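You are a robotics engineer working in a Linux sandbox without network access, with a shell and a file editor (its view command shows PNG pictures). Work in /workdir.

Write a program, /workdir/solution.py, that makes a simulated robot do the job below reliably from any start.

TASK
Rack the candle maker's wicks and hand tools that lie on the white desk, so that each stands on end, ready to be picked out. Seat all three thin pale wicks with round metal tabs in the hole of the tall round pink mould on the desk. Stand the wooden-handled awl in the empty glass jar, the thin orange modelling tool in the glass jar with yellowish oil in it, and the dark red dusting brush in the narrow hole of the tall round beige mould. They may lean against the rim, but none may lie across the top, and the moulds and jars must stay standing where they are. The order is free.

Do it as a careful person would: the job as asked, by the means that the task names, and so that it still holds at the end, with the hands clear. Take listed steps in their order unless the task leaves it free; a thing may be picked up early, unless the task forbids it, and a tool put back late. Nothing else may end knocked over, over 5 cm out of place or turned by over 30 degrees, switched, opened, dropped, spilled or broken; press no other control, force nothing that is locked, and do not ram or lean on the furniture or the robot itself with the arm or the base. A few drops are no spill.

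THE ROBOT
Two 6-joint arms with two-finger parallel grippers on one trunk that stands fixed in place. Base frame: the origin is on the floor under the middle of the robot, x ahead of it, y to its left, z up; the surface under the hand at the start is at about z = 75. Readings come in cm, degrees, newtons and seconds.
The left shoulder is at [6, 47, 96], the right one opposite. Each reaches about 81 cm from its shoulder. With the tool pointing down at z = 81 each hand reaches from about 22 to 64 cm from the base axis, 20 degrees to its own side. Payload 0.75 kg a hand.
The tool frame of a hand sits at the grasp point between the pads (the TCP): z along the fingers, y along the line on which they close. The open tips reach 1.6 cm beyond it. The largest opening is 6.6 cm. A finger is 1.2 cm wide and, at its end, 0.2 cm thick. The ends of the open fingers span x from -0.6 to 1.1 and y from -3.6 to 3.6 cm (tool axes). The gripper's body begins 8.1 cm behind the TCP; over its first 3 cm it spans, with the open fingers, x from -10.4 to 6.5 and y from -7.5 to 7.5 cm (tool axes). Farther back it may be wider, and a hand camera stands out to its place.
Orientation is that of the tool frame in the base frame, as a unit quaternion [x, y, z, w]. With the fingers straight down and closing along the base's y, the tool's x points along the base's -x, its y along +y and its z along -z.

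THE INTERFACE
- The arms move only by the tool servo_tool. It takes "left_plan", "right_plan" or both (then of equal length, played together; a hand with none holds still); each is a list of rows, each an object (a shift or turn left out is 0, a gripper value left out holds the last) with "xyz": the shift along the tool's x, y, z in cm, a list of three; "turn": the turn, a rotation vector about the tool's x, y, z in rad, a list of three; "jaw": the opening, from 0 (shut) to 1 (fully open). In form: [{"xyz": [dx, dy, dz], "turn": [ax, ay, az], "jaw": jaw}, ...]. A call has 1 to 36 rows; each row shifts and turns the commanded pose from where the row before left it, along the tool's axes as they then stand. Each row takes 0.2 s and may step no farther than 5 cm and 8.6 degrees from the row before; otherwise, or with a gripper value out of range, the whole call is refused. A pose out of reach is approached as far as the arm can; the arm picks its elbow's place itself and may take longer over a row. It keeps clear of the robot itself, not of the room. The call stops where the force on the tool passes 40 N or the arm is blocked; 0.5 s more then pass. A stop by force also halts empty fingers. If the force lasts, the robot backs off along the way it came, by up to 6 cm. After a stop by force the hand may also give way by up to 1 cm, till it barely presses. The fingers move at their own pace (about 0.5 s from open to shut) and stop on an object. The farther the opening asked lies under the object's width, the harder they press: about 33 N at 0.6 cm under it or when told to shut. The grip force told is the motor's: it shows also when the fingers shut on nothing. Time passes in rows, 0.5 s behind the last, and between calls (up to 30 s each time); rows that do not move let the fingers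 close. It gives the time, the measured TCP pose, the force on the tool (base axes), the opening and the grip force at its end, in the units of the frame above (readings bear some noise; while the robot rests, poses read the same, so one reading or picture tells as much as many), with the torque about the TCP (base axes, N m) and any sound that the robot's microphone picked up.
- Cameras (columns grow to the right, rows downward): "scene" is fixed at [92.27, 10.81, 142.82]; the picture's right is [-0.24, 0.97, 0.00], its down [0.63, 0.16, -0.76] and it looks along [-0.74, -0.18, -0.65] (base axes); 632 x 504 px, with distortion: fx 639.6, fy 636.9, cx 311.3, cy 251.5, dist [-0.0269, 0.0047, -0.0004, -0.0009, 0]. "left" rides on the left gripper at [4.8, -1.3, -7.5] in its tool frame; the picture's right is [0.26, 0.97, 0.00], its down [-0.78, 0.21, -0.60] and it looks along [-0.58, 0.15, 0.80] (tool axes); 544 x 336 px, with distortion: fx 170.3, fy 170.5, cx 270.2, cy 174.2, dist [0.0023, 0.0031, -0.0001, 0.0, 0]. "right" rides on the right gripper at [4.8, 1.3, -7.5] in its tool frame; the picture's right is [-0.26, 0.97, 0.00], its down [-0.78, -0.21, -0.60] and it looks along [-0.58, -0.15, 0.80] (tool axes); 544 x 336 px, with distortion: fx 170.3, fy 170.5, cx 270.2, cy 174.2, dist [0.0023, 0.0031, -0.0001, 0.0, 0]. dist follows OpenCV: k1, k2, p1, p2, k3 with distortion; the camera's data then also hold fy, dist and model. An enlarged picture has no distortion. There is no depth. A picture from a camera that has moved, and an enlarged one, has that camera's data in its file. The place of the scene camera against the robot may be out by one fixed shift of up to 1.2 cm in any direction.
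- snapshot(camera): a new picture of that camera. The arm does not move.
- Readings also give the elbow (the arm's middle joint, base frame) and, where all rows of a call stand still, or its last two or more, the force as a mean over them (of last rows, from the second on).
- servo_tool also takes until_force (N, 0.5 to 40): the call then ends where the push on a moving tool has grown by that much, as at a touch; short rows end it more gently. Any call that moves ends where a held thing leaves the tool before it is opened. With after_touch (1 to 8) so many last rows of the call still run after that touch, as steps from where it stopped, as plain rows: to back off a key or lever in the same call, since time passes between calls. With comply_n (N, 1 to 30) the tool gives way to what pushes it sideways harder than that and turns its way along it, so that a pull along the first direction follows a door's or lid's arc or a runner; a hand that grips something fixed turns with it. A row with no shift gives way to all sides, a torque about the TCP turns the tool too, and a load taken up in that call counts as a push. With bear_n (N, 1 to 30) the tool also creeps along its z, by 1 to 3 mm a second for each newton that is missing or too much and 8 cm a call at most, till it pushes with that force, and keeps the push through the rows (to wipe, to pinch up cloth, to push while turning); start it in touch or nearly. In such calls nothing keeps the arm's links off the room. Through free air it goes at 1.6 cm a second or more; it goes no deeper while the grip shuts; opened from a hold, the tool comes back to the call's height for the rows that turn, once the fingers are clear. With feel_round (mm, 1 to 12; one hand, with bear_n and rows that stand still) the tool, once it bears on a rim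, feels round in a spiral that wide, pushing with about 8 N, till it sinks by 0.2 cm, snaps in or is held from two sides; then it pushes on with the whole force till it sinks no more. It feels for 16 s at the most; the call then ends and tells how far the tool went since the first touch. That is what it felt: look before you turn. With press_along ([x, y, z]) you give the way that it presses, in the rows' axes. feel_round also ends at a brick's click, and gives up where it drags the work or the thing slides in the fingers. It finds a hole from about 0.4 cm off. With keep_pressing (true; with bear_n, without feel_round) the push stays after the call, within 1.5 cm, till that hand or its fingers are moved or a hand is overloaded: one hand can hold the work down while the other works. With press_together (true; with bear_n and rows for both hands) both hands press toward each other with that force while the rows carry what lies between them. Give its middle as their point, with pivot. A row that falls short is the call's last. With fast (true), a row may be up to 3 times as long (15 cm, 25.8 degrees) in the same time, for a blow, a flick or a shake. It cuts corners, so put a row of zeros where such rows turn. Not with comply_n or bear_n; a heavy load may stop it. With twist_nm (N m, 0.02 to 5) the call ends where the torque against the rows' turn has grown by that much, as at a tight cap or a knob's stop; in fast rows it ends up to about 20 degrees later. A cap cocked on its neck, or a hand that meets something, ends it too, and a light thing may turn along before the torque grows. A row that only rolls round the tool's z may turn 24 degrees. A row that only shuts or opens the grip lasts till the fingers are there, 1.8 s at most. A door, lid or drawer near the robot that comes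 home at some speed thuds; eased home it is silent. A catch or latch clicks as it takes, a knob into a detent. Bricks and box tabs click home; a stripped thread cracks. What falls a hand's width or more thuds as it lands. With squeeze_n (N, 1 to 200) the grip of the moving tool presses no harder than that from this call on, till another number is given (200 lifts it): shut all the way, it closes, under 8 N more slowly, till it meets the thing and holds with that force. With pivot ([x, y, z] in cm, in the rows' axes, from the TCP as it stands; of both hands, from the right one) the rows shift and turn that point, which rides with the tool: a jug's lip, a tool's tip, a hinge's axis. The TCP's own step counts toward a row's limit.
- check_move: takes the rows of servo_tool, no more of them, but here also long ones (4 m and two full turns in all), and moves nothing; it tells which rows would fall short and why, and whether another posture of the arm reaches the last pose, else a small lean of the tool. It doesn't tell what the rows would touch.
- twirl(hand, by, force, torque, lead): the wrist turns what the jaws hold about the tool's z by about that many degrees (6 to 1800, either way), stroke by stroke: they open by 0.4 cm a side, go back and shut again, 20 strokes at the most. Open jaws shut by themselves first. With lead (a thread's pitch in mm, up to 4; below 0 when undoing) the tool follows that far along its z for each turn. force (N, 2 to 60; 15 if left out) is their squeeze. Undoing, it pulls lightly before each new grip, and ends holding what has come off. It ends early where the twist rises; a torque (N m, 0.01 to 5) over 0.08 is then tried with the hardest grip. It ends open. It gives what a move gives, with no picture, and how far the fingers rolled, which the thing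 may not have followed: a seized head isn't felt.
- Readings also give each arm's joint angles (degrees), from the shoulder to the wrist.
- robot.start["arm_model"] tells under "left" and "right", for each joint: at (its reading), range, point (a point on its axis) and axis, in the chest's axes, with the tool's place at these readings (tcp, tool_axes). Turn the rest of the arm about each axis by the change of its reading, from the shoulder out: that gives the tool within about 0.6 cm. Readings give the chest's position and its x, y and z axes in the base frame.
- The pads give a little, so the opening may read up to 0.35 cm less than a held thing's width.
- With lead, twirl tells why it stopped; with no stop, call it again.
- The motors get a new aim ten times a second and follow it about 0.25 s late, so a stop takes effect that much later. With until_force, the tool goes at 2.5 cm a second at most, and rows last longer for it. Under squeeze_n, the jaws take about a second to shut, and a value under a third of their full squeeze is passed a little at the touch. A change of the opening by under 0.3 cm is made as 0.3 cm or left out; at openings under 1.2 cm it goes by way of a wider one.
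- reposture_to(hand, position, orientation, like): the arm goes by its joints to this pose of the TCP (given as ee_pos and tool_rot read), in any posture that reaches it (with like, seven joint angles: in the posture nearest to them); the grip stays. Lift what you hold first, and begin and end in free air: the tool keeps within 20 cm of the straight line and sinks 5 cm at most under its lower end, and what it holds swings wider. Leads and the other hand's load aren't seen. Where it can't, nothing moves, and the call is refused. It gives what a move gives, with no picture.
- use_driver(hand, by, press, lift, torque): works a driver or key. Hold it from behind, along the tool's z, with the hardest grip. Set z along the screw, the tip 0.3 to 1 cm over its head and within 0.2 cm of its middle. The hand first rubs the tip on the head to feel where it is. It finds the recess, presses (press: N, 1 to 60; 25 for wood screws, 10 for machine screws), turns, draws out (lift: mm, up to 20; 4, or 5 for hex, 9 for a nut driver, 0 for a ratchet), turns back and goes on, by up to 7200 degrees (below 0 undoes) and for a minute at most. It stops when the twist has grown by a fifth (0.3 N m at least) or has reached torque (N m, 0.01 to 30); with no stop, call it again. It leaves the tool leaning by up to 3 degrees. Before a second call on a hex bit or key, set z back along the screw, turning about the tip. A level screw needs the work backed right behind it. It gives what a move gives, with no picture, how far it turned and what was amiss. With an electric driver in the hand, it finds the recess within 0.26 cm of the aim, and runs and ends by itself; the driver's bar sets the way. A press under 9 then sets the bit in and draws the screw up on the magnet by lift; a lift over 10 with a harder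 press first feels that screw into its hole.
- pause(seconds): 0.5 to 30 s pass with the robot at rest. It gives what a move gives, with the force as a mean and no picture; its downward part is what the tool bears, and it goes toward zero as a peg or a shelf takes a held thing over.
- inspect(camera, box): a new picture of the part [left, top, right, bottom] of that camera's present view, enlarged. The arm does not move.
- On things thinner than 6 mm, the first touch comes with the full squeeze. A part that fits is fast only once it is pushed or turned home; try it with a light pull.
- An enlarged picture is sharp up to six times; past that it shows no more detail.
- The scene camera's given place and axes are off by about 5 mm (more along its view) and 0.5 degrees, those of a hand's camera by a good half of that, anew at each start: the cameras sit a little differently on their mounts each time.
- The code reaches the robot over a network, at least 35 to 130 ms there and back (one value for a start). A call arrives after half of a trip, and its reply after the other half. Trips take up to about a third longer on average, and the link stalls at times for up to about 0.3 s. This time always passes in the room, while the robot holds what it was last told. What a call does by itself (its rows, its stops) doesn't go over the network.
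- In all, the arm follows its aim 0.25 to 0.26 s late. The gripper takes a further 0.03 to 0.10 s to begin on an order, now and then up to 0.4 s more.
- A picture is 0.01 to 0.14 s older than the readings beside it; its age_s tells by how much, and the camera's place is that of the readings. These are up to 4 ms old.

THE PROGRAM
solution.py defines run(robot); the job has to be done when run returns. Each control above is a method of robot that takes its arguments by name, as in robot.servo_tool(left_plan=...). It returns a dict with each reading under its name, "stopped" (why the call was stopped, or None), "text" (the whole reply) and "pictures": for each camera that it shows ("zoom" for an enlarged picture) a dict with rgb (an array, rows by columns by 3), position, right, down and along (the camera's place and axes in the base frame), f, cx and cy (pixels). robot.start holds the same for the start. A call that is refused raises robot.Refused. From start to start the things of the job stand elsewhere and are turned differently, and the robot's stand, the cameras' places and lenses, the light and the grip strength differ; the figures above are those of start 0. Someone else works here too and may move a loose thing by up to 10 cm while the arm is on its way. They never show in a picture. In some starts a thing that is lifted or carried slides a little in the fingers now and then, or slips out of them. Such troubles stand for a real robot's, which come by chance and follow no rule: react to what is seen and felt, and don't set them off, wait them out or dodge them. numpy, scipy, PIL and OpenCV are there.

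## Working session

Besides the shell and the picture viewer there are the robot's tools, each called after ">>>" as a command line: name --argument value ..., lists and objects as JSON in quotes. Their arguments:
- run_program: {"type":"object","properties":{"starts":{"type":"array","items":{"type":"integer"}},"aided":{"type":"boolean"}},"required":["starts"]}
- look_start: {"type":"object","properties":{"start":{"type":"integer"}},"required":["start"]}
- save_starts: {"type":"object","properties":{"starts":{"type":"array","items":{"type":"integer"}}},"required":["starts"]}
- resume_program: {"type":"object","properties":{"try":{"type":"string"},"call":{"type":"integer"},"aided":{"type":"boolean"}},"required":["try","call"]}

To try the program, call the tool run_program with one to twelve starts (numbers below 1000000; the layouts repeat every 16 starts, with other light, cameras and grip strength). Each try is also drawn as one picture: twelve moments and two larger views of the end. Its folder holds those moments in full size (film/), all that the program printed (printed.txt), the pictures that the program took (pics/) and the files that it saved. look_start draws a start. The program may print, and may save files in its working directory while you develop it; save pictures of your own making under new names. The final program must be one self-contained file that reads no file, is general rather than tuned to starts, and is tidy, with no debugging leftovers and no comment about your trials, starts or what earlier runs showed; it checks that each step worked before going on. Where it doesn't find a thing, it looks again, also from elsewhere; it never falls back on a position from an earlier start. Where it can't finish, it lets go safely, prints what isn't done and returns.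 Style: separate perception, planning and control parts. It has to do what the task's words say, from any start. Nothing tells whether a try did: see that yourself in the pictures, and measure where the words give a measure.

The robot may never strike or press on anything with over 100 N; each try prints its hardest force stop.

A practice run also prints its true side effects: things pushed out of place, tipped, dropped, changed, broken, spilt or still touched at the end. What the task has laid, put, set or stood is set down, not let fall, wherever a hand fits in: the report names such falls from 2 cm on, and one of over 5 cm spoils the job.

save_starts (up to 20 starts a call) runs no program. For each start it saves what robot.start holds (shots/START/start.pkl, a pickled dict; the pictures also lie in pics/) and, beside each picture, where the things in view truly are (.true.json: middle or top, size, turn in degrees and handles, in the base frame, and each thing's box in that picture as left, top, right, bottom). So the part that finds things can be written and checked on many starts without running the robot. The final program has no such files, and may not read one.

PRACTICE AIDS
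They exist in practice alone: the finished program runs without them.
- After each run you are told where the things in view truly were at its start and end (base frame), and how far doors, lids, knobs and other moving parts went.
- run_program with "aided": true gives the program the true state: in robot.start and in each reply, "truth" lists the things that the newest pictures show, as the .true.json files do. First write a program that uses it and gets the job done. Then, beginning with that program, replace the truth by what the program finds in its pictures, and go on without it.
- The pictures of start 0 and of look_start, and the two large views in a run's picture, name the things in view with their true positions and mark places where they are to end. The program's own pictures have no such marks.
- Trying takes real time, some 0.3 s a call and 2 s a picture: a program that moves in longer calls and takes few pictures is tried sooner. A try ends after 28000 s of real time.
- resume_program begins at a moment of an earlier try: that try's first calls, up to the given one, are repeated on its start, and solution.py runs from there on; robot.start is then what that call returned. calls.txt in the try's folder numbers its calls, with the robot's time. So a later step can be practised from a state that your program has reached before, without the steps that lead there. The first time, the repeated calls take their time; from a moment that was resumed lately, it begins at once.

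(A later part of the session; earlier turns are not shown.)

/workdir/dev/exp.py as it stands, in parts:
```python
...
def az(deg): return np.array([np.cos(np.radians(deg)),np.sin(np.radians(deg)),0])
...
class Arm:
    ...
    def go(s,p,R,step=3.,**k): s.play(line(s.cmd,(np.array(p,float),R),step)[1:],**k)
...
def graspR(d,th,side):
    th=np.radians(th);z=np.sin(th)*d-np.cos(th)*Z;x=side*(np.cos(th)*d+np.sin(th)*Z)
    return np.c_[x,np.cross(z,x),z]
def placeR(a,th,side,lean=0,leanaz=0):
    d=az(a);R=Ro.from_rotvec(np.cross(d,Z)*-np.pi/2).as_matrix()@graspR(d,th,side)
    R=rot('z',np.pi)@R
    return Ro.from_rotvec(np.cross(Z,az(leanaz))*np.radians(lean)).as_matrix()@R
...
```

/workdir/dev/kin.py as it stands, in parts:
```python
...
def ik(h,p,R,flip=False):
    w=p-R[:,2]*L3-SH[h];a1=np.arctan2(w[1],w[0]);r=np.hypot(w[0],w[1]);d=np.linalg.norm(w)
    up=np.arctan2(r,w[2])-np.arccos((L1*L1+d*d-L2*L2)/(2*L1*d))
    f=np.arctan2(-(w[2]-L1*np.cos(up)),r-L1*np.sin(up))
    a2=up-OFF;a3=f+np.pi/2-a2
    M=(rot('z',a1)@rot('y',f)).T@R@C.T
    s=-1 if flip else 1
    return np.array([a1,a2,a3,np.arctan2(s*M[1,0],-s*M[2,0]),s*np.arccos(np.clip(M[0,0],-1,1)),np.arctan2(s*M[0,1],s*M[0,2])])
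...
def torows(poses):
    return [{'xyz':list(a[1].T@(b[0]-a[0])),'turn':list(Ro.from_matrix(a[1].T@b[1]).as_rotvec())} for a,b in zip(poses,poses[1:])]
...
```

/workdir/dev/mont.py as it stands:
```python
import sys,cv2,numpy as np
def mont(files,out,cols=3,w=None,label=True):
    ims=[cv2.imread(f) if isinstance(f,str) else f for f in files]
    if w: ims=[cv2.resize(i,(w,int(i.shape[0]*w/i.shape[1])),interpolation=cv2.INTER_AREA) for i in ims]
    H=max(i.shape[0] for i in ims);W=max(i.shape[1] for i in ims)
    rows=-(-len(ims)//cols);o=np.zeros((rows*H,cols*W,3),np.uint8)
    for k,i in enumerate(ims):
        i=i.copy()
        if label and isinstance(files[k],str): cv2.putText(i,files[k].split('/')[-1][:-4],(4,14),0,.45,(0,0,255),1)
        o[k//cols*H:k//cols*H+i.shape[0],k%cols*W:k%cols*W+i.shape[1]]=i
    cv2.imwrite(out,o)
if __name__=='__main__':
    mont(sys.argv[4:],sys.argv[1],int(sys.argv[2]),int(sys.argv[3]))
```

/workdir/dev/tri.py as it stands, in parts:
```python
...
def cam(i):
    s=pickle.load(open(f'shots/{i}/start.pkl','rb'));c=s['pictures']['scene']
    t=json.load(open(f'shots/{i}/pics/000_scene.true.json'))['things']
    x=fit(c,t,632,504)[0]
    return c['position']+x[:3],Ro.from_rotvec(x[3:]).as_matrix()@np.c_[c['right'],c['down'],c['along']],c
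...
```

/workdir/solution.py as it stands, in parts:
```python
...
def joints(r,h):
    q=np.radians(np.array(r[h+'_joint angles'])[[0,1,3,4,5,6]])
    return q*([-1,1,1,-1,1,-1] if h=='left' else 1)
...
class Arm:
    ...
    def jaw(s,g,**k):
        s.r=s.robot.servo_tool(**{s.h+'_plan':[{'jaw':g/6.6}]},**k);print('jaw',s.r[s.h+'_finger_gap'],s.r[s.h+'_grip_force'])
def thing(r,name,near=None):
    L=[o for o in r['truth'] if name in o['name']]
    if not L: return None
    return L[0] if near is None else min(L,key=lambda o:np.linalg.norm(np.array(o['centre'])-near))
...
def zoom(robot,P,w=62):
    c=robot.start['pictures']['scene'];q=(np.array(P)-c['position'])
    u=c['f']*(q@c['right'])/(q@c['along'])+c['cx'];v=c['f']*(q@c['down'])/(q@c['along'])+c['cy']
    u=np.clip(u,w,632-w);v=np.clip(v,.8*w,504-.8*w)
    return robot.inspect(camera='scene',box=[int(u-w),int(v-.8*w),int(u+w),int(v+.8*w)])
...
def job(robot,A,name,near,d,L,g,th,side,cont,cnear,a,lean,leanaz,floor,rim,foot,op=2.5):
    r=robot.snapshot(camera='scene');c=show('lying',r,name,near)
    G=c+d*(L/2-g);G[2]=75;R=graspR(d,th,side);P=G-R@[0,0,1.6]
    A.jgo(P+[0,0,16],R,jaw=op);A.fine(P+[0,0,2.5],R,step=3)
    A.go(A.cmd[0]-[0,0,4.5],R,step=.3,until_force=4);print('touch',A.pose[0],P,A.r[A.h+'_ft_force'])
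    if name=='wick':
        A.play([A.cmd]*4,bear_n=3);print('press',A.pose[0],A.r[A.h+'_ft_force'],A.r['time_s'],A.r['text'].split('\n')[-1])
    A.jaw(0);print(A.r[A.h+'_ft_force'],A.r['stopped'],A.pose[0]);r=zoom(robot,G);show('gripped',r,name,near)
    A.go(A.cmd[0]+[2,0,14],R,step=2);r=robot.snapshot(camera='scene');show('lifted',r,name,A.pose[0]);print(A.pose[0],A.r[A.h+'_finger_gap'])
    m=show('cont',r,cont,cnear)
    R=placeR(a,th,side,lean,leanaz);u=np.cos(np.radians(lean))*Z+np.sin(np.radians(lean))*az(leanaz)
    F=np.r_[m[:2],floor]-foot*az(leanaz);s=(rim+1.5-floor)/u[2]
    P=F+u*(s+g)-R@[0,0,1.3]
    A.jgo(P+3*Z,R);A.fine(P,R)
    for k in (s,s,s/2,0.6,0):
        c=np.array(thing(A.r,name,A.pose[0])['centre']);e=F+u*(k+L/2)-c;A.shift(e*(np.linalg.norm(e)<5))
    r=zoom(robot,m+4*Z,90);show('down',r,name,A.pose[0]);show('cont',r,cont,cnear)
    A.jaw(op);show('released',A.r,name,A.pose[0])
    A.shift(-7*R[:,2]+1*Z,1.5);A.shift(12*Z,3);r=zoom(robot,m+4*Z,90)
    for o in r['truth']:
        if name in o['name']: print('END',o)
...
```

>>> run_program --starts '[0]' --aided true

```text
start 0: the program crashed; ended at 27 s after 23 calls; force stops 0; side effects: none; picture: runs/005_start0/film.png
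truly, at the start (base frame, cm): tabbed wick middle [27.0, 20.0, 75.3], turned -90.0 degrees; tall pink tulip mould middle [41.8, 21.4, 78.0], turned -148.0 degrees; tabbed wick middle [37.0, 12.0, 75.4], turned -90.0 degrees; tabbed wick middle [27.0, 28.0, 75.3], turned -90.0 degrees; wooden awl middle [24.3, 5.0, 75.7], turned -96.0 degrees; empty candle jar middle [50.3, -5.6, 78.4], turned -169.0 degrees; orange modelling tool middle [34.2, -11.8, 75.5], turned -89.0 degrees; empty candle jar middle [49.4, 7.4, 78.4], turned -178.0 degrees; dusting brush middle [24.8, -21.8, 75.6], turned -86.0 degrees; tall rosebud mould middle [46.7, -23.8, 78.0], turned 87.0 degrees; warming plate middle [68.8, 26.3, 80.4], turned -88.0 degrees; warming plate cord middle [59.9, -24.0, 75.7]
truly, at the end (base frame, cm): tabbed wick middle [27.0, 20.0, 75.3], turned -90.0 degrees; tall pink tulip mould middle [41.8, 21.4, 78.0], turned -148.0 degrees; tabbed wick middle [37.0, 12.0, 75.4], turned -90.0 degrees; tabbed wick middle [27.0, 28.0, 75.3], turned -90.0 degrees; wooden awl middle [24.3, 5.0, 75.7], turned -96.0 degrees; empty candle jar middle [50.3, -5.6, 78.4], turned -169.0 degrees; orange modelling tool middle [34.2, -11.8, 75.5], turned -89.0 degrees; empty candle jar middle [49.4, 7.4, 78.4], turned -178.0 degrees; dusting brush middle [24.8, -21.8, 75.6], turned -86.0 degrees; tall rosebud mould middle [46.7, -23.8, 78.0], turned 87.0 degrees; warming plate cord middle [59.9, -24.0, 75.7]; warming plate middle [68.8, 26.3, 80.4], turned -88.0 degrees
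truly, parts that move: dial turns from 0 (shut) to 355 (open) degrees: 0 at the start, 0 to 0 on the way, 0 at the end
7.0, 0, [75.0, 81.0])
jgo 23 [ 13.  10. 138. -47. -54.  23.] err [ 0.1 -0.5 -0.5  0.2  0.1  0.7] 16.1
down None ([24.8, -21.8, 75.6], -86.0, 9, [74.6, 76.5])
cont None ([46.7, -23.8, 78.0], 87.0, 0, [75.0, 81.0])
jaw 2.99 0.0
released 23.8 ([24.8, -21.8, 75.6], -86.0, 9, [74.6, 76.5])
END {'name': 'dusting brush', 'centre': [24.8, -21.8, 75.6], 'size': [16.2, 1.4, 1.4], 'yaw': -86.0, 'tilt': 9, 'foot_top_z': [74.6, 76.5]}
lying None ([24.3, 5.0, 75.7], -96.0, 1, [74.9, 76.6])
solution.py:14: RuntimeWarning: invalid value encountered in arccos
  up=np.arctan2(r,w[2])-np.arccos((L1*L1+d*d-L2*L2)/(2*L1*d))
  r = _umath_linalg.det(a, signature=signature)
Traceback (most recent call last):
  File "solution.py", line 111, in run
    job(robot,B,'awl',None,az(-96),13.8,10,20,-1,'jar',[50,-5,78],50,15,230,76,81.8,-1,3)
    ~~~^^^^^^^^^^^^^^^^^^^^^^^^^^^^^^^^^^^^^^^^^^^^^^^^^^^^^^^^^^^^^^^^^^^^^^^^^^^^^^^^^^
  File "solution.py", line 90, in job
    A.jgo(P+[0,0,16],R,jaw=op);A.fine(P+[0,0,2.5],R,step=3)
    ~~~~~^^^^^^^^^^^^^^^^^^^^^
  File "solution.py", line 63, in jgo
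    P=[fk(s.h,q0+(q1-q0)*t) for t in np.linspace(0,1,n)];rows=torows(P)
                                                              ~~~~~~^^^
  File "solution.py", line 25, in torows
    return [{'xyz':list(a[1].T@(b[0]-a[0])),'turn':list(Ro.from_matrix(a[1].T@b[1]).as_rotvec())} for a,b in zip(poses,poses[1:])]
                                                        ~~~~~~~~~~~~~~^^^^^^^^^^^^^
  File "scipy/spatial/transform/_rotation.pyx", line 1159, in scipy.spatial.transform._rotation.Rotation.from_matrix
numpy.linalg.LinAlgError: SVD did not converge
```

```bash
cd /workdir && grep -v -E "^STOP stopped in row .* the force on the tool changed" runs/005_start0/printed.txt | head -110 | cut -c1-190; python3 dev/mont.py tmp/a.png 6 316 $(ls runs/005_start0/pics/*zoom.png | head -18)
```

```text
lying None ([24.8, -21.8, 75.6], -86.0, 9, [74.6, 76.5])
jgo 15 [ 41. -11. 132.  21.  49. 115.] err [ 0.3  0.5 -0.6 -0.2  0.5 -0.1] 3.6
touch [ 24.8  -23.33  78.19] [ 24.9  -23.24  76.5 ] [2.2, 4.3, -6.4]
jaw 0.0 26.3
[1.3, 1.2, -7.5] None [ 24.69 -23.59  78.08]
gripped None ([24.8, -21.8, 75.6], -86.0, 9, [74.6, 76.5])
lifted None ([24.8, -21.8, 75.6], -86.0, 9, [74.6, 76.5])
[ 26.32 -23.7   91.55] 0.0
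cont None ([46.7, -23.8, 78.0], 87.0, 0, [75.0, 81.0])
jgo 23 [ 13.  10. 138. -47. -54.  23.] err [ 0.1 -0.5 -0.5  0.2  0.1  0.7] 16.1
down None ([24.8, -21.8, 75.6], -86.0, 9, [74.6, 76.5])
cont None ([46.7, -23.8, 78.0], 87.0, 0, [75.0, 81.0])
jaw 2.99 0.0
released 23.8 ([24.8, -21.8, 75.6], -86.0, 9, [74.6, 76.5])
END {'name': 'dusting brush', 'centre': [24.8, -21.8, 75.6], 'size': [16.2, 1.4, 1.4], 'yaw': -86.0, 'tilt': 9, 'foot_top_z': [74.6, 76.5]}
lying None ([24.3, 5.0, 75.7], -96.0, 1, [74.9, 76.6])
solution.py:14: RuntimeWarning: invalid value encountered in arccos
  up=np.arctan2(r,w[2])-np.arccos((L1*L1+d*d-L2*L2)/(2*L1*d))
numpy/linalg/_linalg.py:2431: RuntimeWarning: invalid value encountered in det
  r = _umath_linalg.det(a, signature=signature)
Traceback (most recent call last):
  File "solution.py", line 111, in run
    job(robot,B,'awl',None,az(-96),13.8,10,20,-1,'jar',[50,-5,78],50,15,230,76,81.8,-1,3)
    ~~~^^^^^^^^^^^^^^^^^^^^^^^^^^^^^^^^^^^^^^^^^^^^^^^^^^^^^^^^^^^^^^^^^^^^^^^^^^^^^^^^^^
  File "solution.py", line 90, in job
    A.jgo(P+[0,0,16],R,jaw=op);A.fine(P+[0,0,2.5],R,step=3)
    ~~~~~^^^^^^^^^^^^^^^^^^^^^
  File "solution.py", line 63, in jgo
    P=[fk(s.h,q0+(q1-q0)*t) for t in np.linspace(0,1,n)];rows=torows(P)
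                                                              ~~~~~~^^^
  File "solution.py", line 25, in torows
    return [{'xyz':list(a[1].T@(b[0]-a[0])),'turn':list(Ro.from_matrix(a[1].T@b[1]).as_rotvec())} for a,b in zip(poses,poses[1:])]
                                                        ~~~~~~~~~~~~~~^^^^^^^^^^^^^
  File "scipy/spatial/transform/_rotation.pyx", line 1159, in scipy.spatial.transform._rotation.Rotation.from_matrix
numpy.linalg.LinAlgError: SVD did not converge
```

View /workdir/tmp/a.png

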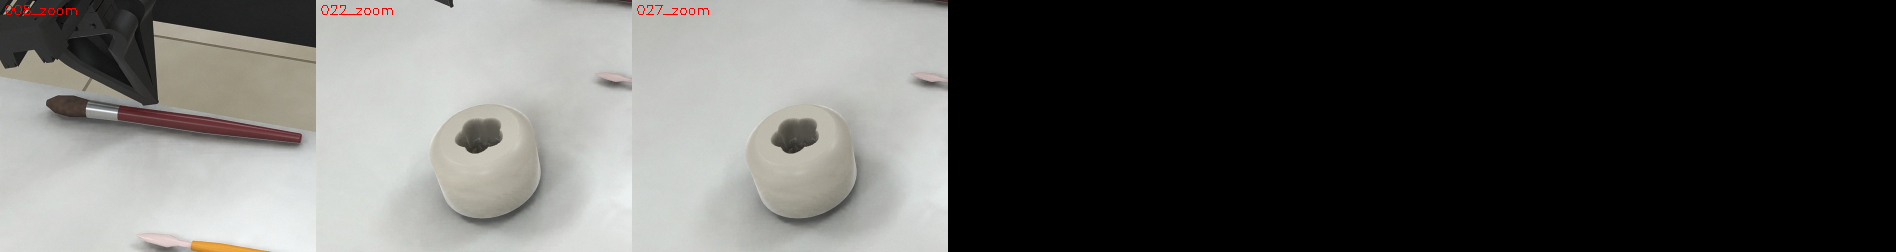

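```bash
cd /workdir && cat dev/kin.py dev/exp.py > solution.py; cat >> solution.py <<'EOF'
def run(robot):
    A=Arm(robot,'left');rng=np.random.default_rng(0);out=[]
    A.go([33,20,100],D)
    for i in range(170):
        a=rng.uniform(0,360);side=rng.choice([1,-1]);th=rng.uniform(-5,30)
        R=Ro.from_rotvec(az(a)*np.radians(rng.uniform(-12,12))).as_matrix()@graspR(az(a),th,side)
        P=np.array([rng.uniform(22,27),rng.uniform(5,28),86])
        if i>=130:
            R=placeR(rng.uniform(-80,10),rng.uniform(-10,30),1);P=np.array([rng.uniform(38,46),rng.uniform(18,32),93])
        q=ik('left',P,R)
        if not np.isfinite(q).all() or (i<130 and abs(q[5])>2.9): continue
        poses=[A.cmd,(P+[3,0,8],R)]+[(P-[0,0,.3*k],R) for k in range(35)]
        try: t=robot.check_move(left_plan=torows(poses))['text']
        except robot.Refused as e: t='REF '+str(e)
        out.append((P,R,t))
    pickle.dump(out,open('probe.pkl','wb'))
EOF
```

```text
(no output)
```

>>> run_program --starts '[0]' --aided true

```text
start 0: the program ran to its end; ended at 26 s after 152 calls; force stops 0; side effects: none; picture: runs/006_start0/film.png
truly, at the start (base frame, cm): tabbed wick middle [27.0, 20.0, 75.3], turned -90.0 degrees; tall pink tulip mould middle [41.8, 21.4, 78.0], turned -148.0 degrees; tabbed wick middle [37.0, 12.0, 75.4], turned -90.0 degrees; tabbed wick middle [27.0, 28.0, 75.3], turned -90.0 degrees; wooden awl middle [24.3, 5.0, 75.7], turned -96.0 degrees; empty candle jar middle [50.3, -5.6, 78.4], turned -169.0 degrees; orange modelling tool middle [34.2, -11.8, 75.5], turned -89.0 degrees; empty candle jar middle [49.4, 7.4, 78.4], turned -178.0 degrees; dusting brush middle [24.8, -21.8, 75.6], turned -86.0 degrees; tall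 rosebud mould middle [46.7, -23.8, 78.0], turned 87.0 degrees; warming plate middle [68.8, 26.3, 80.4], turned -88.0 degrees; warming plate cord middle [59.9, -24.0, 75.7]
truly, at the end (base frame, cm): tabbed wick middle [27.0, 20.0, 75.3], turned -90.0 degrees; tall pink tulip mould middle [41.8, 21.4, 78.0], turned -148.0 degrees; tabbed wick middle [37.0, 12.0, 75.4], turned -90.0 degrees; tabbed wick middle [27.0, 28.0, 75.3], turned -90.0 degrees; wooden awl middle [24.3, 5.0, 75.7], turned -96.0 degrees; empty candle jar middle [50.3, -5.6, 78.4], turned -169.0 degrees; orange modelling tool middle [34.2, -11.8, 75.5], turned -89.0 degrees; empty candle jar middle [49.4, 7.4, 78.4], turned -178.0 degrees; dusting brush middle [24.8, -21.8, 75.6], turned -86.0 degrees; tall rosebud mould middle [46.7, -23.8, 78.0], turned 87.0 degrees; warming plate middle [68.8, 26.3, 80.4], turned -88.0 degrees; warming plate cord middle [59.9, -24.0, 75.7]
```

```bash
cd /workdir && cat > dev/probe.py <<'EOF'
import sys,re,glob;sys.path.insert(0,'dev')
from kin import *
out=pickle.load(open(glob.glob('runs/006*/**/probe.pkl',recursive=True)[0],'rb'))
B={'rail':[(-1.7,3),(-7.5,7.5),(-9.7,-7.3)],'fing':[(-2.2,2.8),(-5.5,5.5),(-7.3,-4)],'cam':[(3.9,6.5),(-2.5,-.3),(-8.8,-6.3)],'d405':[(-10.4,-3),(-2.5,2.5),(-13.5,-8.5)],'motor':[(-3.2,2.2),(-2.5,2.5),(-21.5,-9.5)]}
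def pts(b): return np.stack(np.meshgrid(*[np.linspace(*r,9) for r in b]),-1).reshape(-1,3)
def dist(P):
    q=np.c_[P[:,0]-17.6,np.abs(P[:,2]-80.3)-3];return (np.linalg.norm(np.maximum(q,0),axis=1)+np.minimum(q.max(1),0)).min()
n=0
for P,R,t in out:
    m=re.search(r'\(row (\d+): ([^;]*); short by ([\d.]+) cm',t)
    if m:
        k=int(m[1]);p=P-[0,0,.3*(k-2)-float(m[3])]
    else: p=P-[0,0,10.2]
    d={n:dist(pts(b)@R.T+p) for n,b in B.items()};b=min(d,key=d.get)
    if (m and k>2) or (not m and d[b]<2.5) or (P[0]>30 and m): print('SHORT' if m else 'ok',b,round(d[b],2),(k,m[2][:40],m[3]) if m else '',np.degrees(ik('left',p,R)).round()[1:5] if P[0]>30 or d[b]>3 else '')
print(set(re.sub(r'[\d.,]+ ?','',t) for _,_,t in out))
EOF
python3 dev/probe.py | sort | cut -c1-900
```

```text
SHORT cam -0.31 (27, "the arm would meet the robot's body", '0.4') 
SHORT cam -0.54 (25, "the arm would meet the robot's body", '0.3') 
SHORT cam -0.84 (34, "the arm would meet the robot's body", '0.5') 
SHORT cam -0.92 (33, "the arm would meet the robot's body", '0.4') 
SHORT cam 15.71 (1, "the arm can't take that pose from this p", '1.3') [  -7.  147. -169.   23.]
SHORT d405 -0.06 (36, "the arm would meet the robot's body", '0.5') 
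SHORT d405 -1.02 (30, "the arm would meet the robot's body", '0.5') 
SHORT d405 0.21 (19, "the arm would meet the robot's body", '0.4') 
SHORT fing -0.05 (26, "the arm would meet the robot's body", '0.6') 
SHORT fing -0.06 (26, "the arm would meet the robot's body", '0.5') 
SHORT fing -0.38 (28, "the arm would meet the robot's body", '0.3') 
SHORT fing -0.38 (30, "the arm would meet the robot's body", '0.4') 
SHORT fing 0.11 (23, "the arm would meet the robot's body", '0.4') 
SHORT fing 0.15 (29, "the arm would meet the robot's body", '0.4') 
SHORT fing 0.17 (23, "the arm would meet the robot's body", '0.5') 
SHORT fing 0.22 (24, "the arm would meet the robot's body", '0.4') 
SHORT fing 0.37 (22, "the arm would meet the robot's body", '0.4') 
SHORT fing 0.46 (16, "the arm would meet the robot's body", '0.3') 
SHORT fing 0.56 (24, "the arm would meet the robot's body", '0.5') 
SHORT fing 0.58 (18, "the arm would meet the robot's body", '0.3') 
SHORT fing 0.69 (20, "the arm would meet the robot's body", '0.5') 
SHORT fing 0.84 (21, "the arm would meet the robot's body", '0.3') 
SHORT fing 0.95 (17, "the arm would meet the robot's body", '0.6') 
SHORT fing 1.08 (17, "the arm would meet the robot's body", '0.4') 
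SHORT fing 1.09 (19, "the arm would meet the robot's body", '0.4') 
SHORT fing 1.56 (14, "the arm would meet the robot's body", '0.5') 
SHORT fing 1.64 (14, "the arm would meet the robot's body", '0.4') 
SHORT fing 2.42 (14, "the arm would meet the robot's body", '0.4') 
SHORT motor 10.97 (34, 'joint 6 at its end (1 is at the shoulder', '0.5') [  37.  137. -144.   78.]
SHORT motor 11.11 (1, "the arm can't take that pose from this p", '4.1') [  10.  152. -157.   78.]
SHORT motor 12.71 (35, 'joint 6 at its end (1 is at the shoulder', '0.5') [  44.  132. -127.   88.]
SHORT motor 12.79 (1, "the arm can't take that pose from this p", '3.2') [  10.  148. -148.   70.]
SHORT motor 13.42 (1, "the arm can't take that pose from this p", '6.0') [  14.  145. -144.   83.]
SHORT motor 13.72 (1, "the arm can't take that pose from this p", '4.4') [   6.  149. -150.   68.]
SHORT motor 15.51 (1, "the arm can't take that pose from this p", '5.7') [   2.  150. -148.   63.]
SHORT motor 16.33 (1, "the arm can't take that pose from this p", '5.2') [   4.  145. -143.   62.]
SHORT motor 3.42 (27, 'joint 6 at its end (1 is at the shoulder', '0.4') [ 46. 129. 138.  96.]
SHORT motor 3.63 (35, 'joint 6 at its end (1 is at the shoulder', '0.5') [ 51. 124. 130.  97.]
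SHORT motor 4.1 (13, 'joint 6 at its end (1 is at the shoulder', '0.5') [ 29. 146. 141.  88.]
SHORT motor 4.77 (17, 'joint 6 at its end (1 is at the shoulder', '0.5') [ 30. 141. 157.  81.]
SHORT motor 4.82 (34, 'joint 6 at its end (1 is at the shoulder', '0.5') [ 36. 138. 144.  76.]
SHORT motor 4.89 (7, 'joint 6 at its end (1 is at the shoulder', '0.4') [ 26. 150. 126.  91.]
SHORT motor 5.79 (34, 'joint 6 at its end (1 is at the shoulder', '0.5') [ 32. 140. 156.  69.]
SHORT motor 5.84 (26, 'joint 6 at its end (1 is at the shoulder', '0.5') [ 41. 133. 141.  90.]
SHORT motor 6.59 (10, 'joint 6 at its end (1 is at the shoulder', '0.4') [ 21. 154. 138.  83.]
SHORT motor 8.2 (21, 'joint 6 at its end (1 is at the shoulder', '0.4') [  27.  149. -133.   80.]
SHORT motor 9.21 (15, 'joint 6 at its end (1 is at the shoulder', '0.6') [  33.  143. -117.   93.]
SHORT rail -0.01 (35, "the arm would meet the robot's body", '0.6') 
SHORT rail -0.08 (36, "the arm would meet the robot's body", '0.4') 
SHORT rail -0.12 (34, "the arm would meet the robot's body", '0.3') 
SHORT rail -0.15 (32, "the arm would meet the robot's body", '0.5') 
SHORT rail -0.15 (36, "the arm would meet the robot's body", '0.3') 
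SHORT rail -0.25 (32, "the arm would meet the robot's body", '0.5') 
SHORT rail -0.3 (32, "the arm would meet the robot's body", '0.5') 
SHORT rail -0.36 (34, "the arm would meet the robot's body", '0.6') 
SHORT rail -0.36 (36, "the arm would meet the robot's body", '0.5') 
SHORT rail -0.51 (32, "the arm would meet the robot's body", '0.3') 
SHORT rail -0.73 (32, "the arm would meet the robot's body", '0.4') 
SHORT rail -0.86 (28, "the arm would meet the robot's body", '0.6') 
ok cam -0.17  
ok cam -0.25  
ok cam -0.3  
ok cam -0.47  
ok cam -0.58  
ok cam -0.9  
ok cam 0.31  
ok cam 0.55  
ok d405 0.86  
ok d405 0.97  
ok d405 1.09  
ok d405 1.59  
ok d405 1.62  
ok fing 0.94  
ok fing 1.41  
ok fing 1.84  
ok fing 1.85  
ok rail -0.03  
ok rail -0.04  
ok rail -0.07  
ok rail -0.22  
ok rail -0.36  
ok rail -0.7  
ok rail -0.82  
ok rail -0.97  
ok rail 0.04  
ok rail 0.13  
ok rail 0.21  
ok rail 0.3  
ok rail 0.34  
ok rail 0.47  
ok rail 0.57  
ok rail 0.58  
ok rail 0.9  
ok rail 0.9  
ok rail 1.02  
ok rail 1.14  
ok rail 1.34  
ok rail 1.56  
ok rail 1.65  
ok rail 1.86  
ok rail 2.15  
ok rail 2.24  
ok rail 2.47  
{"left hand would fall short: row (row : the arm would meet the robot's body; short by cm and degrees; no clear posture reaches the last pose from here; it does with the tool turned by [--] degrees about the base axes)", "left hand would fall short: row (row : the arm would meet the robot's body; short by cm and degrees; no clear posture reaches the last pose from here; it does with the tool turned by [] degrees about the base axes)", "left hand would fall short: row (row : the arm can't take that pose from this posture; short by cm and degrees; another posture of the arm reaches the last pose)", 'every row is in reach', 'left hand would fall short: row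 (row : joint at its end (is at the shoulder); short by cm and degrees; no clear posture reaches the last pose from here; it does with the tool turned by [] degrees about the base axes)', "left hand would fall short: row (row : the arm can
```

```bash
cd /workdir && cat > dev/probe2.py <<'EOF'
import sys,re,glob;sys.path.insert(0,'dev')
from kin import *
out=pickle.load(open(glob.glob('runs/006*/**/probe.pkl',recursive=True)[0],'rb'))
L=[]
for P,R,t in out:
    if P[0]>30: continue
    m=re.search(r'\(row (\d+): ([^;]*); short by ([\d.]+) cm',t)
    p=P-[0,0,.3*(int(m[1])-2)-float(m[3])] if m else P-[0,0,10.2]
    L.append((p,R,bool(m)))
def pts(b): return np.stack(np.meshgrid(*[np.linspace(*r,5) for r in b]),-1).reshape(-1,3)
def dist(P,x,z):
    q=np.c_[P[:,0]-x,P[:,2]-z];return (np.linalg.norm(np.maximum(q,0),axis=1)+np.minimum(q.max(1),0)).min()
def model(v):
    return np.vstack([pts(b) for b in [[(v[2],v[3]),(-v[4],v[4]),(-9.7,v[5])],[(v[6],v[7]),(-v[8],v[8]),(-8,v[9])],[(3.9,v[10]),(-2.5,-.3),(-8.8,v[11])],[(-10.4,-3),(-2.5,2.5),(-13.5,v[12])]]])
v0=np.array([17.6,83.3,-1.7,3,7.5,-7.5,-2.2,2.8,6.5,-4,6,-7,-8.5])
def res(v):
    M=model(v);r=[]
    for p,R,s in L:
        d=dist(M@R.T+p,v[0],v[1]);r.append(d if s else min(d,0))
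    return np.r_[r,(v-v0)*.15]
from scipy.optimize import least_squares
s=least_squares(res,v0,diff_step=1e-2);print(s.x);print(np.sort(s.fun[:len(L)])[[0,1,2,3,4,-5,-4,-3,-2,-1]])
for (p,R,sh),r in zip(L,s.fun):
    if abs(r)>.5: print(sh,round(r,2),p,'to robot',R.T@[-1,0,0],'down',R.T@[0,0,-1])
EOF
python3 dev/probe2.py
```

```text
[ 18.77  87.25  -1.14  -0.85   5.41  -6.92  -4.81   1.27   1.57   3.24   3.84  -9.13 -13.01]
[-2.41 -2.16 -1.98 -1.91 -1.85  2.21  2.34  2.68  2.84  3.32]
False -0.94 [22.88 24.85 75.8 ] to robot [-1.   -0.02  0.07] down [0.07 0.1  0.99]
False -1.98 [22.14  7.86 75.8 ] to robot [-0.96 -0.26  0.1 ] down [0.1  0.03 0.99]
True 0.94 [22.29 12.73 82.8 ] to robot [ 0.22 -0.96 -0.17] down [ 0.06 -0.16  0.99]
True -2.41 [22.07 24.86 81.3 ] to robot [-0.73 -0.65 -0.23] down [-0.45  0.19  0.87]
True -0.85 [22.33 12.92 89.6 ] to robot [-0.9   0.43 -0.02] down [0.05 0.14 0.99]
True -1.1 [23.21 25.43 88.2 ] to robot [-0.89  0.42  0.19] down [0.25 0.1  0.96]
True 2.84 [26.4  23.68 88.1 ] to robot [-0.99  0.03 -0.1 ] down [-0.1  -0.13  0.99]
True -0.6 [22.03 22.77 82.1 ] to robot [ 0.75  0.53 -0.4 ] down [ 0.49 -0.03  0.87]
False -1.85 [22.36 16.5  75.8 ] to robot [-0.87 -0.46  0.16] down [ 0.27 -0.19  0.94]
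True 1.59 [24.89  9.54 90.2 ] to robot [-0.91  0.24  0.33] down [0.38 0.17 0.91]
True 0.97 [22.91 27.15 82.8 ] to robot [ 0.31 -0.91 -0.26] down [ 0.21 -0.2   0.96]
True -1.91 [23.63 27.86 80.1 ] to robot [-0.83 -0.4  -0.39] down [-0.41 -0.05  0.91]
True 0.8 [24.03  5.01 89.1 ] to robot [-0.66  0.75  0.04] down [0.24 0.16 0.96]
True 3.32 [26.87 16.58 88.9 ] to robot [-0.97  0.11 -0.19] down [-0.17  0.2   0.97]
True 1.26 [24.93  7.82 90.7 ] to robot [-0.97  0.15  0.17] down [0.17 0.03 0.98]
True 2.34 [24.92  5.93 91.3 ] to robot [-0.81  0.4  -0.43] down [-0.4   0.17  0.9 ]
True 2.21 [25.77 15.1  89.  ] to robot [-1.    0.02 -0.02] down [-0.02 -0.05  1.  ]
True -0.7 [22.82 25.32 87.7 ] to robot [-0.93  0.34 -0.14] down [-0.22 -0.2   0.96]
True -1.15 [23.16 22.22 80.2 ] to robot [-0.76 -0.62 -0.17] down [-0.19 -0.04  0.98]
True 2.68 [26.47  6.11 88.2 ] to robot [-0.76  0.64  0.11] down [ 0.01 -0.16  0.99]
False -2.16 [22.38 17.67 75.8 ] to robot [-0.91 -0.04  0.4 ] down [0.4  0.12 0.91]
True -1.27 [23.99 11.76 76.3 ] to robot [-0.38 -0.93 -0.02] down [-0.37  0.13  0.92]
True 1.24 [25.25 11.09 89.6 ] to robot [-0.95  0.32  0.06] down [0.1  0.11 0.99]
False -1.82 [22.65  6.93 75.8 ] to robot [-0.81 -0.49  0.32] down [ 0.39 -0.04  0.92]
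True -0.81 [25.28 20.81 78.1 ] to robot [-0.94 -0.04 -0.34] down [-0.35  0.07  0.94]
True -0.9 [22.82 20.85 80.6 ] to robot [-0.64 -0.75 -0.13] down [-0.31  0.1   0.94]
True -1.19 [22.65 13.42 79.4 ] to robot [ 0.91 -0.18 -0.37] down [0.38 0.01 0.92]
True -1.29 [22.14 20.32 89.3 ] to robot [-0.96  0.25 -0.11] down [-0.07  0.18  0.98]
True 1.09 [25.59 14.17 88.6 ] to robot [-0.86  0.42  0.29] down [0.4  0.2  0.89]
```

```bash
cd /workdir && sed -i "s/^    L.append((p,R,bool(m)))/    if not m or ('body' in m[2] and int(m[1])>2): L.append((p,R,bool(m)))/" dev/probe2.py && python3 dev/probe2.py
```

```text
[ 17.19  84.57  -1.9    1.32   7.37  -8.64  -1.97   2.31   5.94  -3.85   5.77  -7.66 -10.78]
[-0.75 -0.73 -0.49 -0.33 -0.28  0.23  0.26  0.29  0.35  0.96]
True 0.96 [22.29 12.73 82.8 ] to robot [ 0.22 -0.96 -0.17] down [ 0.06 -0.16  0.99]
True -0.73 [22.84 14.1  80.4 ] to robot [ 0.62  0.77 -0.13] down [ 0.32 -0.09  0.94]
True -0.75 [22.94 12.27 81.5 ] to robot [ 0.66 -0.69 -0.28] down [ 0.27 -0.12  0.95]
```

```bash
cd /workdir && df -h . | tail -1 && mkdir -p src && cat > src/1_head.py <<'EOF'
"""Racks a candle maker's wicks and hand tools: each is stood on end in its mould or jar.

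Every loose thing is treated as a rod. One hand pinches it off the desk under the eye of its own
camera and turns it upright; the scene camera and the other hand's camera then measure where its
foot is against the mouth of its holder, and it is lowered to the holder's floor and let go.

Parts: things and geometry, perception, planning, control, and the job that ties them together.
Lengths are in cm and in the base frame, angles in radians unless they say otherwise.
"""
import itertools
from dataclasses import dataclass, field, replace
from functools import cached_property
from typing import NamedTuple

import cv2
import numpy as np
from scipy.spatial.transform import Rotation

# ======================================================================================
# Things and geometry
# ======================================================================================

DEG = np.pi / 180
EX, EY, UP = np.eye(3)
DESK_Z = 75.0
WORK_X, WORK_Y = (19.0, 66.0), (-56.0, 50.0)      # the part of the desk that the hands reach
HANDS = ("left", "right")


@dataclass(frozen=True)
class HolderKind:
    """A round mould or jar. Heights count from the desk."""
    name: str
    radius: float
    height: float
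    bore: float             # free radius of the hole
    floor: float


@dataclass(frozen=True)
class RodKind:
    """A long thing. Distances count from its foot, the end that goes into the holder."""
    name: str
    count: int
    holder: HolderKind
    profile: tuple          # (distance, radius) from foot to head
    body: tuple             # the stretch that has the thing's own colour
    rest: tuple             # height of foot and head over the desk where it lies
    grips: tuple            # where it may be held, the best first
    opening: float          # of the jaws as they go round it
    slant: float            # liked best between the fingers and the square to the rod, degrees
    lean: float             # with which it is set down, degrees
    seat: float             # of its foot from the holder's middle, the way that it leans
    tab: float = 0.0        # radius of the disc at its foot
    reversible: bool = False

    @property
    def length(self):
        return self.profile[-1][0]

    def radius(self, distance):
        return np.interp(distance, *zip(*self.profile))


PINK_MOULD = HolderKind("pink mould", radius=3.5, height=6.0, bore=1.55, floor=2.0)
BEIGE_MOULD = HolderKind("beige mould", radius=3.7, height=6.0, bore=1.1, floor=3.4)
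EMPTY_JAR = HolderKind("empty jar", radius=3.1, height=6.8, bore=2.6, floor=0.7)
OIL_JAR = replace(EMPTY_JAR, name="jar with oil")
HOLDER_KINDS = (PINK_MOULD, BEIGE_MOULD, OIL_JAR, EMPTY_JAR)

WICK = RodKind(
    "wick", 3, PINK_MOULD, profile=((0, 0.1), (10, 0.1)), body=(0.5, 10), rest=(0.58, 0.08),
    grips=(7.8, 7.0), opening=1.5, slant=5, lean=4, seat=0.6, tab=0.58)
MODELLING_TOOL = RodKind(
    "modelling tool", 1, OIL_JAR,
    profile=((0, 0.05), (1.2, 0.35), (2.6, 0.17), (3.3, 0.17), (3.35, 0.28), (5, 0.45),
             (12.2, 0.45), (13.85, 0.28), (13.9, 0.17), (14.6, 0.17), (16, 0.35), (17.2, 0.05)),
    body=(3.35, 13.85), rest=(0.45, 0.45), grips=(10.2, 11.2, 9.4, 12.2), opening=2.4,
    slant=25, lean=16, seat=0.0, reversible=True)
AWL = RodKind(
    "awl", 1, EMPTY_JAR,
    profile=((0, 0.03), (5.1, 0.12), (5.15, 0.35), (5.95, 0.37), (6, 0.45), (9, 0.72), (13, 0.8),
             (13.8, 0.45)),
    body=(6, 13.8), rest=(0.65, 0.8), grips=(10.6, 11.6, 9.6), opening=3.2,
    slant=25, lean=14, seat=0.0)
BRUSH = RodKind(
    "brush", 1, BEIGE_MOULD,
    profile=((0, 0.27), (8, 0.53), (11.5, 0.48), (13.6, 0.55), (14.8, 0.68), (16.2, 0.2)),
    body=(0, 11.5), rest=(0.45, 0.68), grips=(8.6, 9.8, 7.4, 11), opening=2.6,
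    slant=25, lean=10, seat=0.0)
ROD_KINDS = (WICK, MODELLING_TOOL, AWL, BRUSH)


def unit(v):
    return v / np.maximum(np.linalg.norm(v, axis=-1, keepdims=True), 1e-9)


def level(v):
    """The horizontal part of a vector."""
    return v * [1.0, 1.0, 0.0]


def heading(azimuth, elevation=0.0):
    azimuth, elevation = np.broadcast_arrays(azimuth, elevation)
    flat = np.cos(elevation)
    return np.stack([flat * np.cos(azimuth), flat * np.sin(azimuth), np.sin(elevation)], -1)


def turn(axis, angle):
    """Rotation matrices about unit axes."""
    return Rotation.from_rotvec(np.asarray(angle)[..., None] * axis).as_matrix()


def turn_between(a, b):
    """The least rotation that takes the unit vector a to b."""
    normal = np.cross(a, b)
    return turn(unit(normal), np.arctan2(np.linalg.norm(normal, axis=-1), np.sum(a * b, -1)))


def segment_distance(points, a, b):
    share = np.clip(np.sum((points - a) * (b - a), -1) / np.sum((b - a) ** 2, -1), 0, 1)
    return np.linalg.norm(points - a - share[..., None] * (b - a), axis=-1)


def combinations(*choices):
    """One array for each list of choices; together they run through all combinations."""
    return np.array(list(itertools.product(*choices)), float).T


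class Pose(NamedTuple):
    """Place and axes of a hand's tool frame; it may also hold a whole batch of them."""
    pos: np.ndarray
    rot: np.ndarray

    def shifted(self, by):
        return Pose(self.pos + by, self.rot)

    def pick(self, index):
        return Pose(self.pos[index], self.rot[index])


@dataclass(eq=False)
class Rod:
    kind: RodKind
    foot: np.ndarray
    axis: np.ndarray
    score: float = 0.0

    def at(self, distance):
        return self.foot + np.multiply.outer(distance, self.axis)

    @property
    def head(self):
        return self.at(self.kind.length)

    @property
    def middle(self):
        return self.at(self.kind.length / 2)

    def shifted(self, by):
        return replace(self, foot=self.foot + by)

    def reversed(self):
        return replace(self, foot=self.head, axis=-self.axis)

    def in_tool(self, pose):
        return Rod(self.kind, (self.foot - pose.pos) @ pose.rot, self.axis @ pose.rot)

    def in_base(self, pose):
        return Rod(self.kind, pose.pos + pose.rot @ self.foot, pose.rot @ self.axis)


def lying_rod(kind, middle, direction):
    """The rod as it rests on the desk, with its head that way from its middle."""
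    half = unit(level(direction)) * kind.length / 2
    foot = level(middle) - half + (DESK_Z + kind.rest[0]) * UP
    head = level(middle) + half + (DESK_Z + kind.rest[1]) * UP
    return Rod(kind, foot, unit(head - foot))


@dataclass(eq=False)
class Holder:
    kind: HolderKind
    mouth: np.ndarray
    score: float = 0.0

    def at(self, height):
        return self.mouth + np.multiply.outer(np.subtract(height, self.kind.height), UP)


@dataclass
class Desk:
    """What is known of the things. Racked rods are kept relative to their holder's mouth."""
    holders: dict = field(default_factory=dict)
    lying: list = field(default_factory=list)
    racked: list = field(default_factory=list)

    def standing(self):
        return [rod.shifted(self.holders[rod.kind.holder].mouth) for rod in self.racked
                if rod.kind.holder in self.holders]

    def racked_count(self, kind):
        return sum(rod.kind is kind for rod in self.racked)


EOF
cat > src/3_planning.py <<'EOF'
# ======================================================================================
# Planning
# ======================================================================================

FINGERS_DOWN = np.diag([-1.0, 1.0, -1.0])
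FINGERTIP = np.array([0.25, 0.0, 1.6])            # middle of the fingers' ends, tool axes
STAND_FRONT, STAND_TOP = 17.6, 83.3               # the board that carries the arms
CLUTTER_FRONT, CLUTTER_TOP = 60.0, 86.0           # the back of the desk, where other things stand
HOVER = 6.0                                       # over a grasp, for the first close look
LIFT = 11.0                                       # over a grasp, before the rod is turned
ENTRY = 1.8                                       # of a rod's foot over the mouth, for aiming
BACK_OFF = 6.0                                    # from a rod that was let go


class Kinematics:
    """Closed-form kinematics of one arm, with the measures from the robot's own arm model.

    The joints are waist, shoulder, elbow, forearm roll, wrist pitch and wrist roll, with their
    signs turned so that both arms share the formulas."""

    MOVING = [0, 1, 3, 4, 5, 6]
    TOOL = np.array([[0.0, 0, 1], [0, 1, 0], [-1, 0, 0]])

    def __init__(self, start, hand):
        model = start["arm_model"][hand]
        point, axis = np.array(model["point"]), np.array(model["axis"])
        upper, fore, tool = point[3] - point[1], point[5] - point[3], model["tcp"] - point[5]
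        self.hand = hand
        self.shoulder = point[1] + start["chest position"]
        self.upper, self.fore, self.tool = (np.linalg.norm(v) for v in (upper, fore, tool))
        self.crook = np.arccos(upper[2] / self.upper) * np.sign(upper @ fore - upper[2] * fore[2])
        self.crook -= model["at"][1] * DEG
        self.signs = np.sign([axis[0] @ UP, 1, 1, axis[4] @ fore, 1, axis[6] @ tool])
        self.low, self.high = np.array(model["range"])[self.MOVING].T * DEG
        pose, camera = read_pose(start, hand), start["pictures"][hand]
        self.camera = (camera["position"] - pose.pos) @ pose.rot
        self.gaze = unit(camera["along"] - 0.3 * np.asarray(camera["down"])) @ pose.rot

    def from_reading(self, degrees):
        return np.array(degrees)[self.MOVING] * DEG * self.signs

    def to_reading(self, joints):
        return np.insert(joints * self.signs / DEG, 2, 0.0).tolist()

    def elbow(self, joints):
        return self.shoulder + self.upper * heading(joints[..., 0], np.pi / 2 - self.crook - joints[..., 1])

    def forward(self, joints):
        waist, shoulder, elbow, roll, pitch, twist = joints.T
        fore = turn(UP, waist) @ turn(EY, shoulder + elbow - np.pi / 2)
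        hand = fore @ turn(EX, roll) @ turn(EY, pitch) @ turn(EX, twist)
        return Pose(self.elbow(joints) + self.fore * fore[..., 0] + self.tool * hand[..., 0], hand @ self.TOOL)

    def inverse(self, pose, bend):
        """Joints for poses, with the wrist pitched to the side that bend (+1 or -1) gives."""
        x, y, z = (pose.pos - self.tool * pose.rot[..., 2] - self.shoulder).T
        waist, out = np.arctan2(y, x), np.hypot(x, y)
        span = np.hypot(out, z)
        cosine = (self.upper ** 2 + span ** 2 - self.fore ** 2) / (2 * self.upper * span)
        upper = np.arctan2(out, z) - np.arccos(np.clip(cosine, -1, 1))
        fore = np.arctan2(self.upper * np.cos(upper) - z, out - self.upper * np.sin(upper))
        wrist = np.swapaxes(turn(UP, waist) @ turn(EY, fore), -1, -2) @ pose.rot @ self.TOOL.T
        return np.stack([waist, upper - self.crook, fore + np.pi / 2 - upper + self.crook,
                         np.arctan2(bend * wrist[..., 1, 0], -bend * wrist[..., 2, 0]),
                         bend * np.arccos(np.clip(wrist[..., 0, 0], -1, 1)),
                         np.arctan2(bend * wrist[..., 0, 1], bend * wrist[..., 0, 2])], -1)

    def slack(self, joints):
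        """Degrees left to the nearest joint limit, to a stretched arm or to a straight wrist."""
        to_limit = np.minimum(joints - self.low, self.high - joints).min(-1)
        to_stretch = joints[..., 2] - self.crook - 20 * DEG
        to_straight = np.abs(joints[..., 4]) - 6 * DEG
        return np.minimum.reduce([to_limit, to_stretch, to_straight]) / DEG

    def hull(self, opening):
        """Points that outline the hand, in tool axes."""
        def box(*spans):
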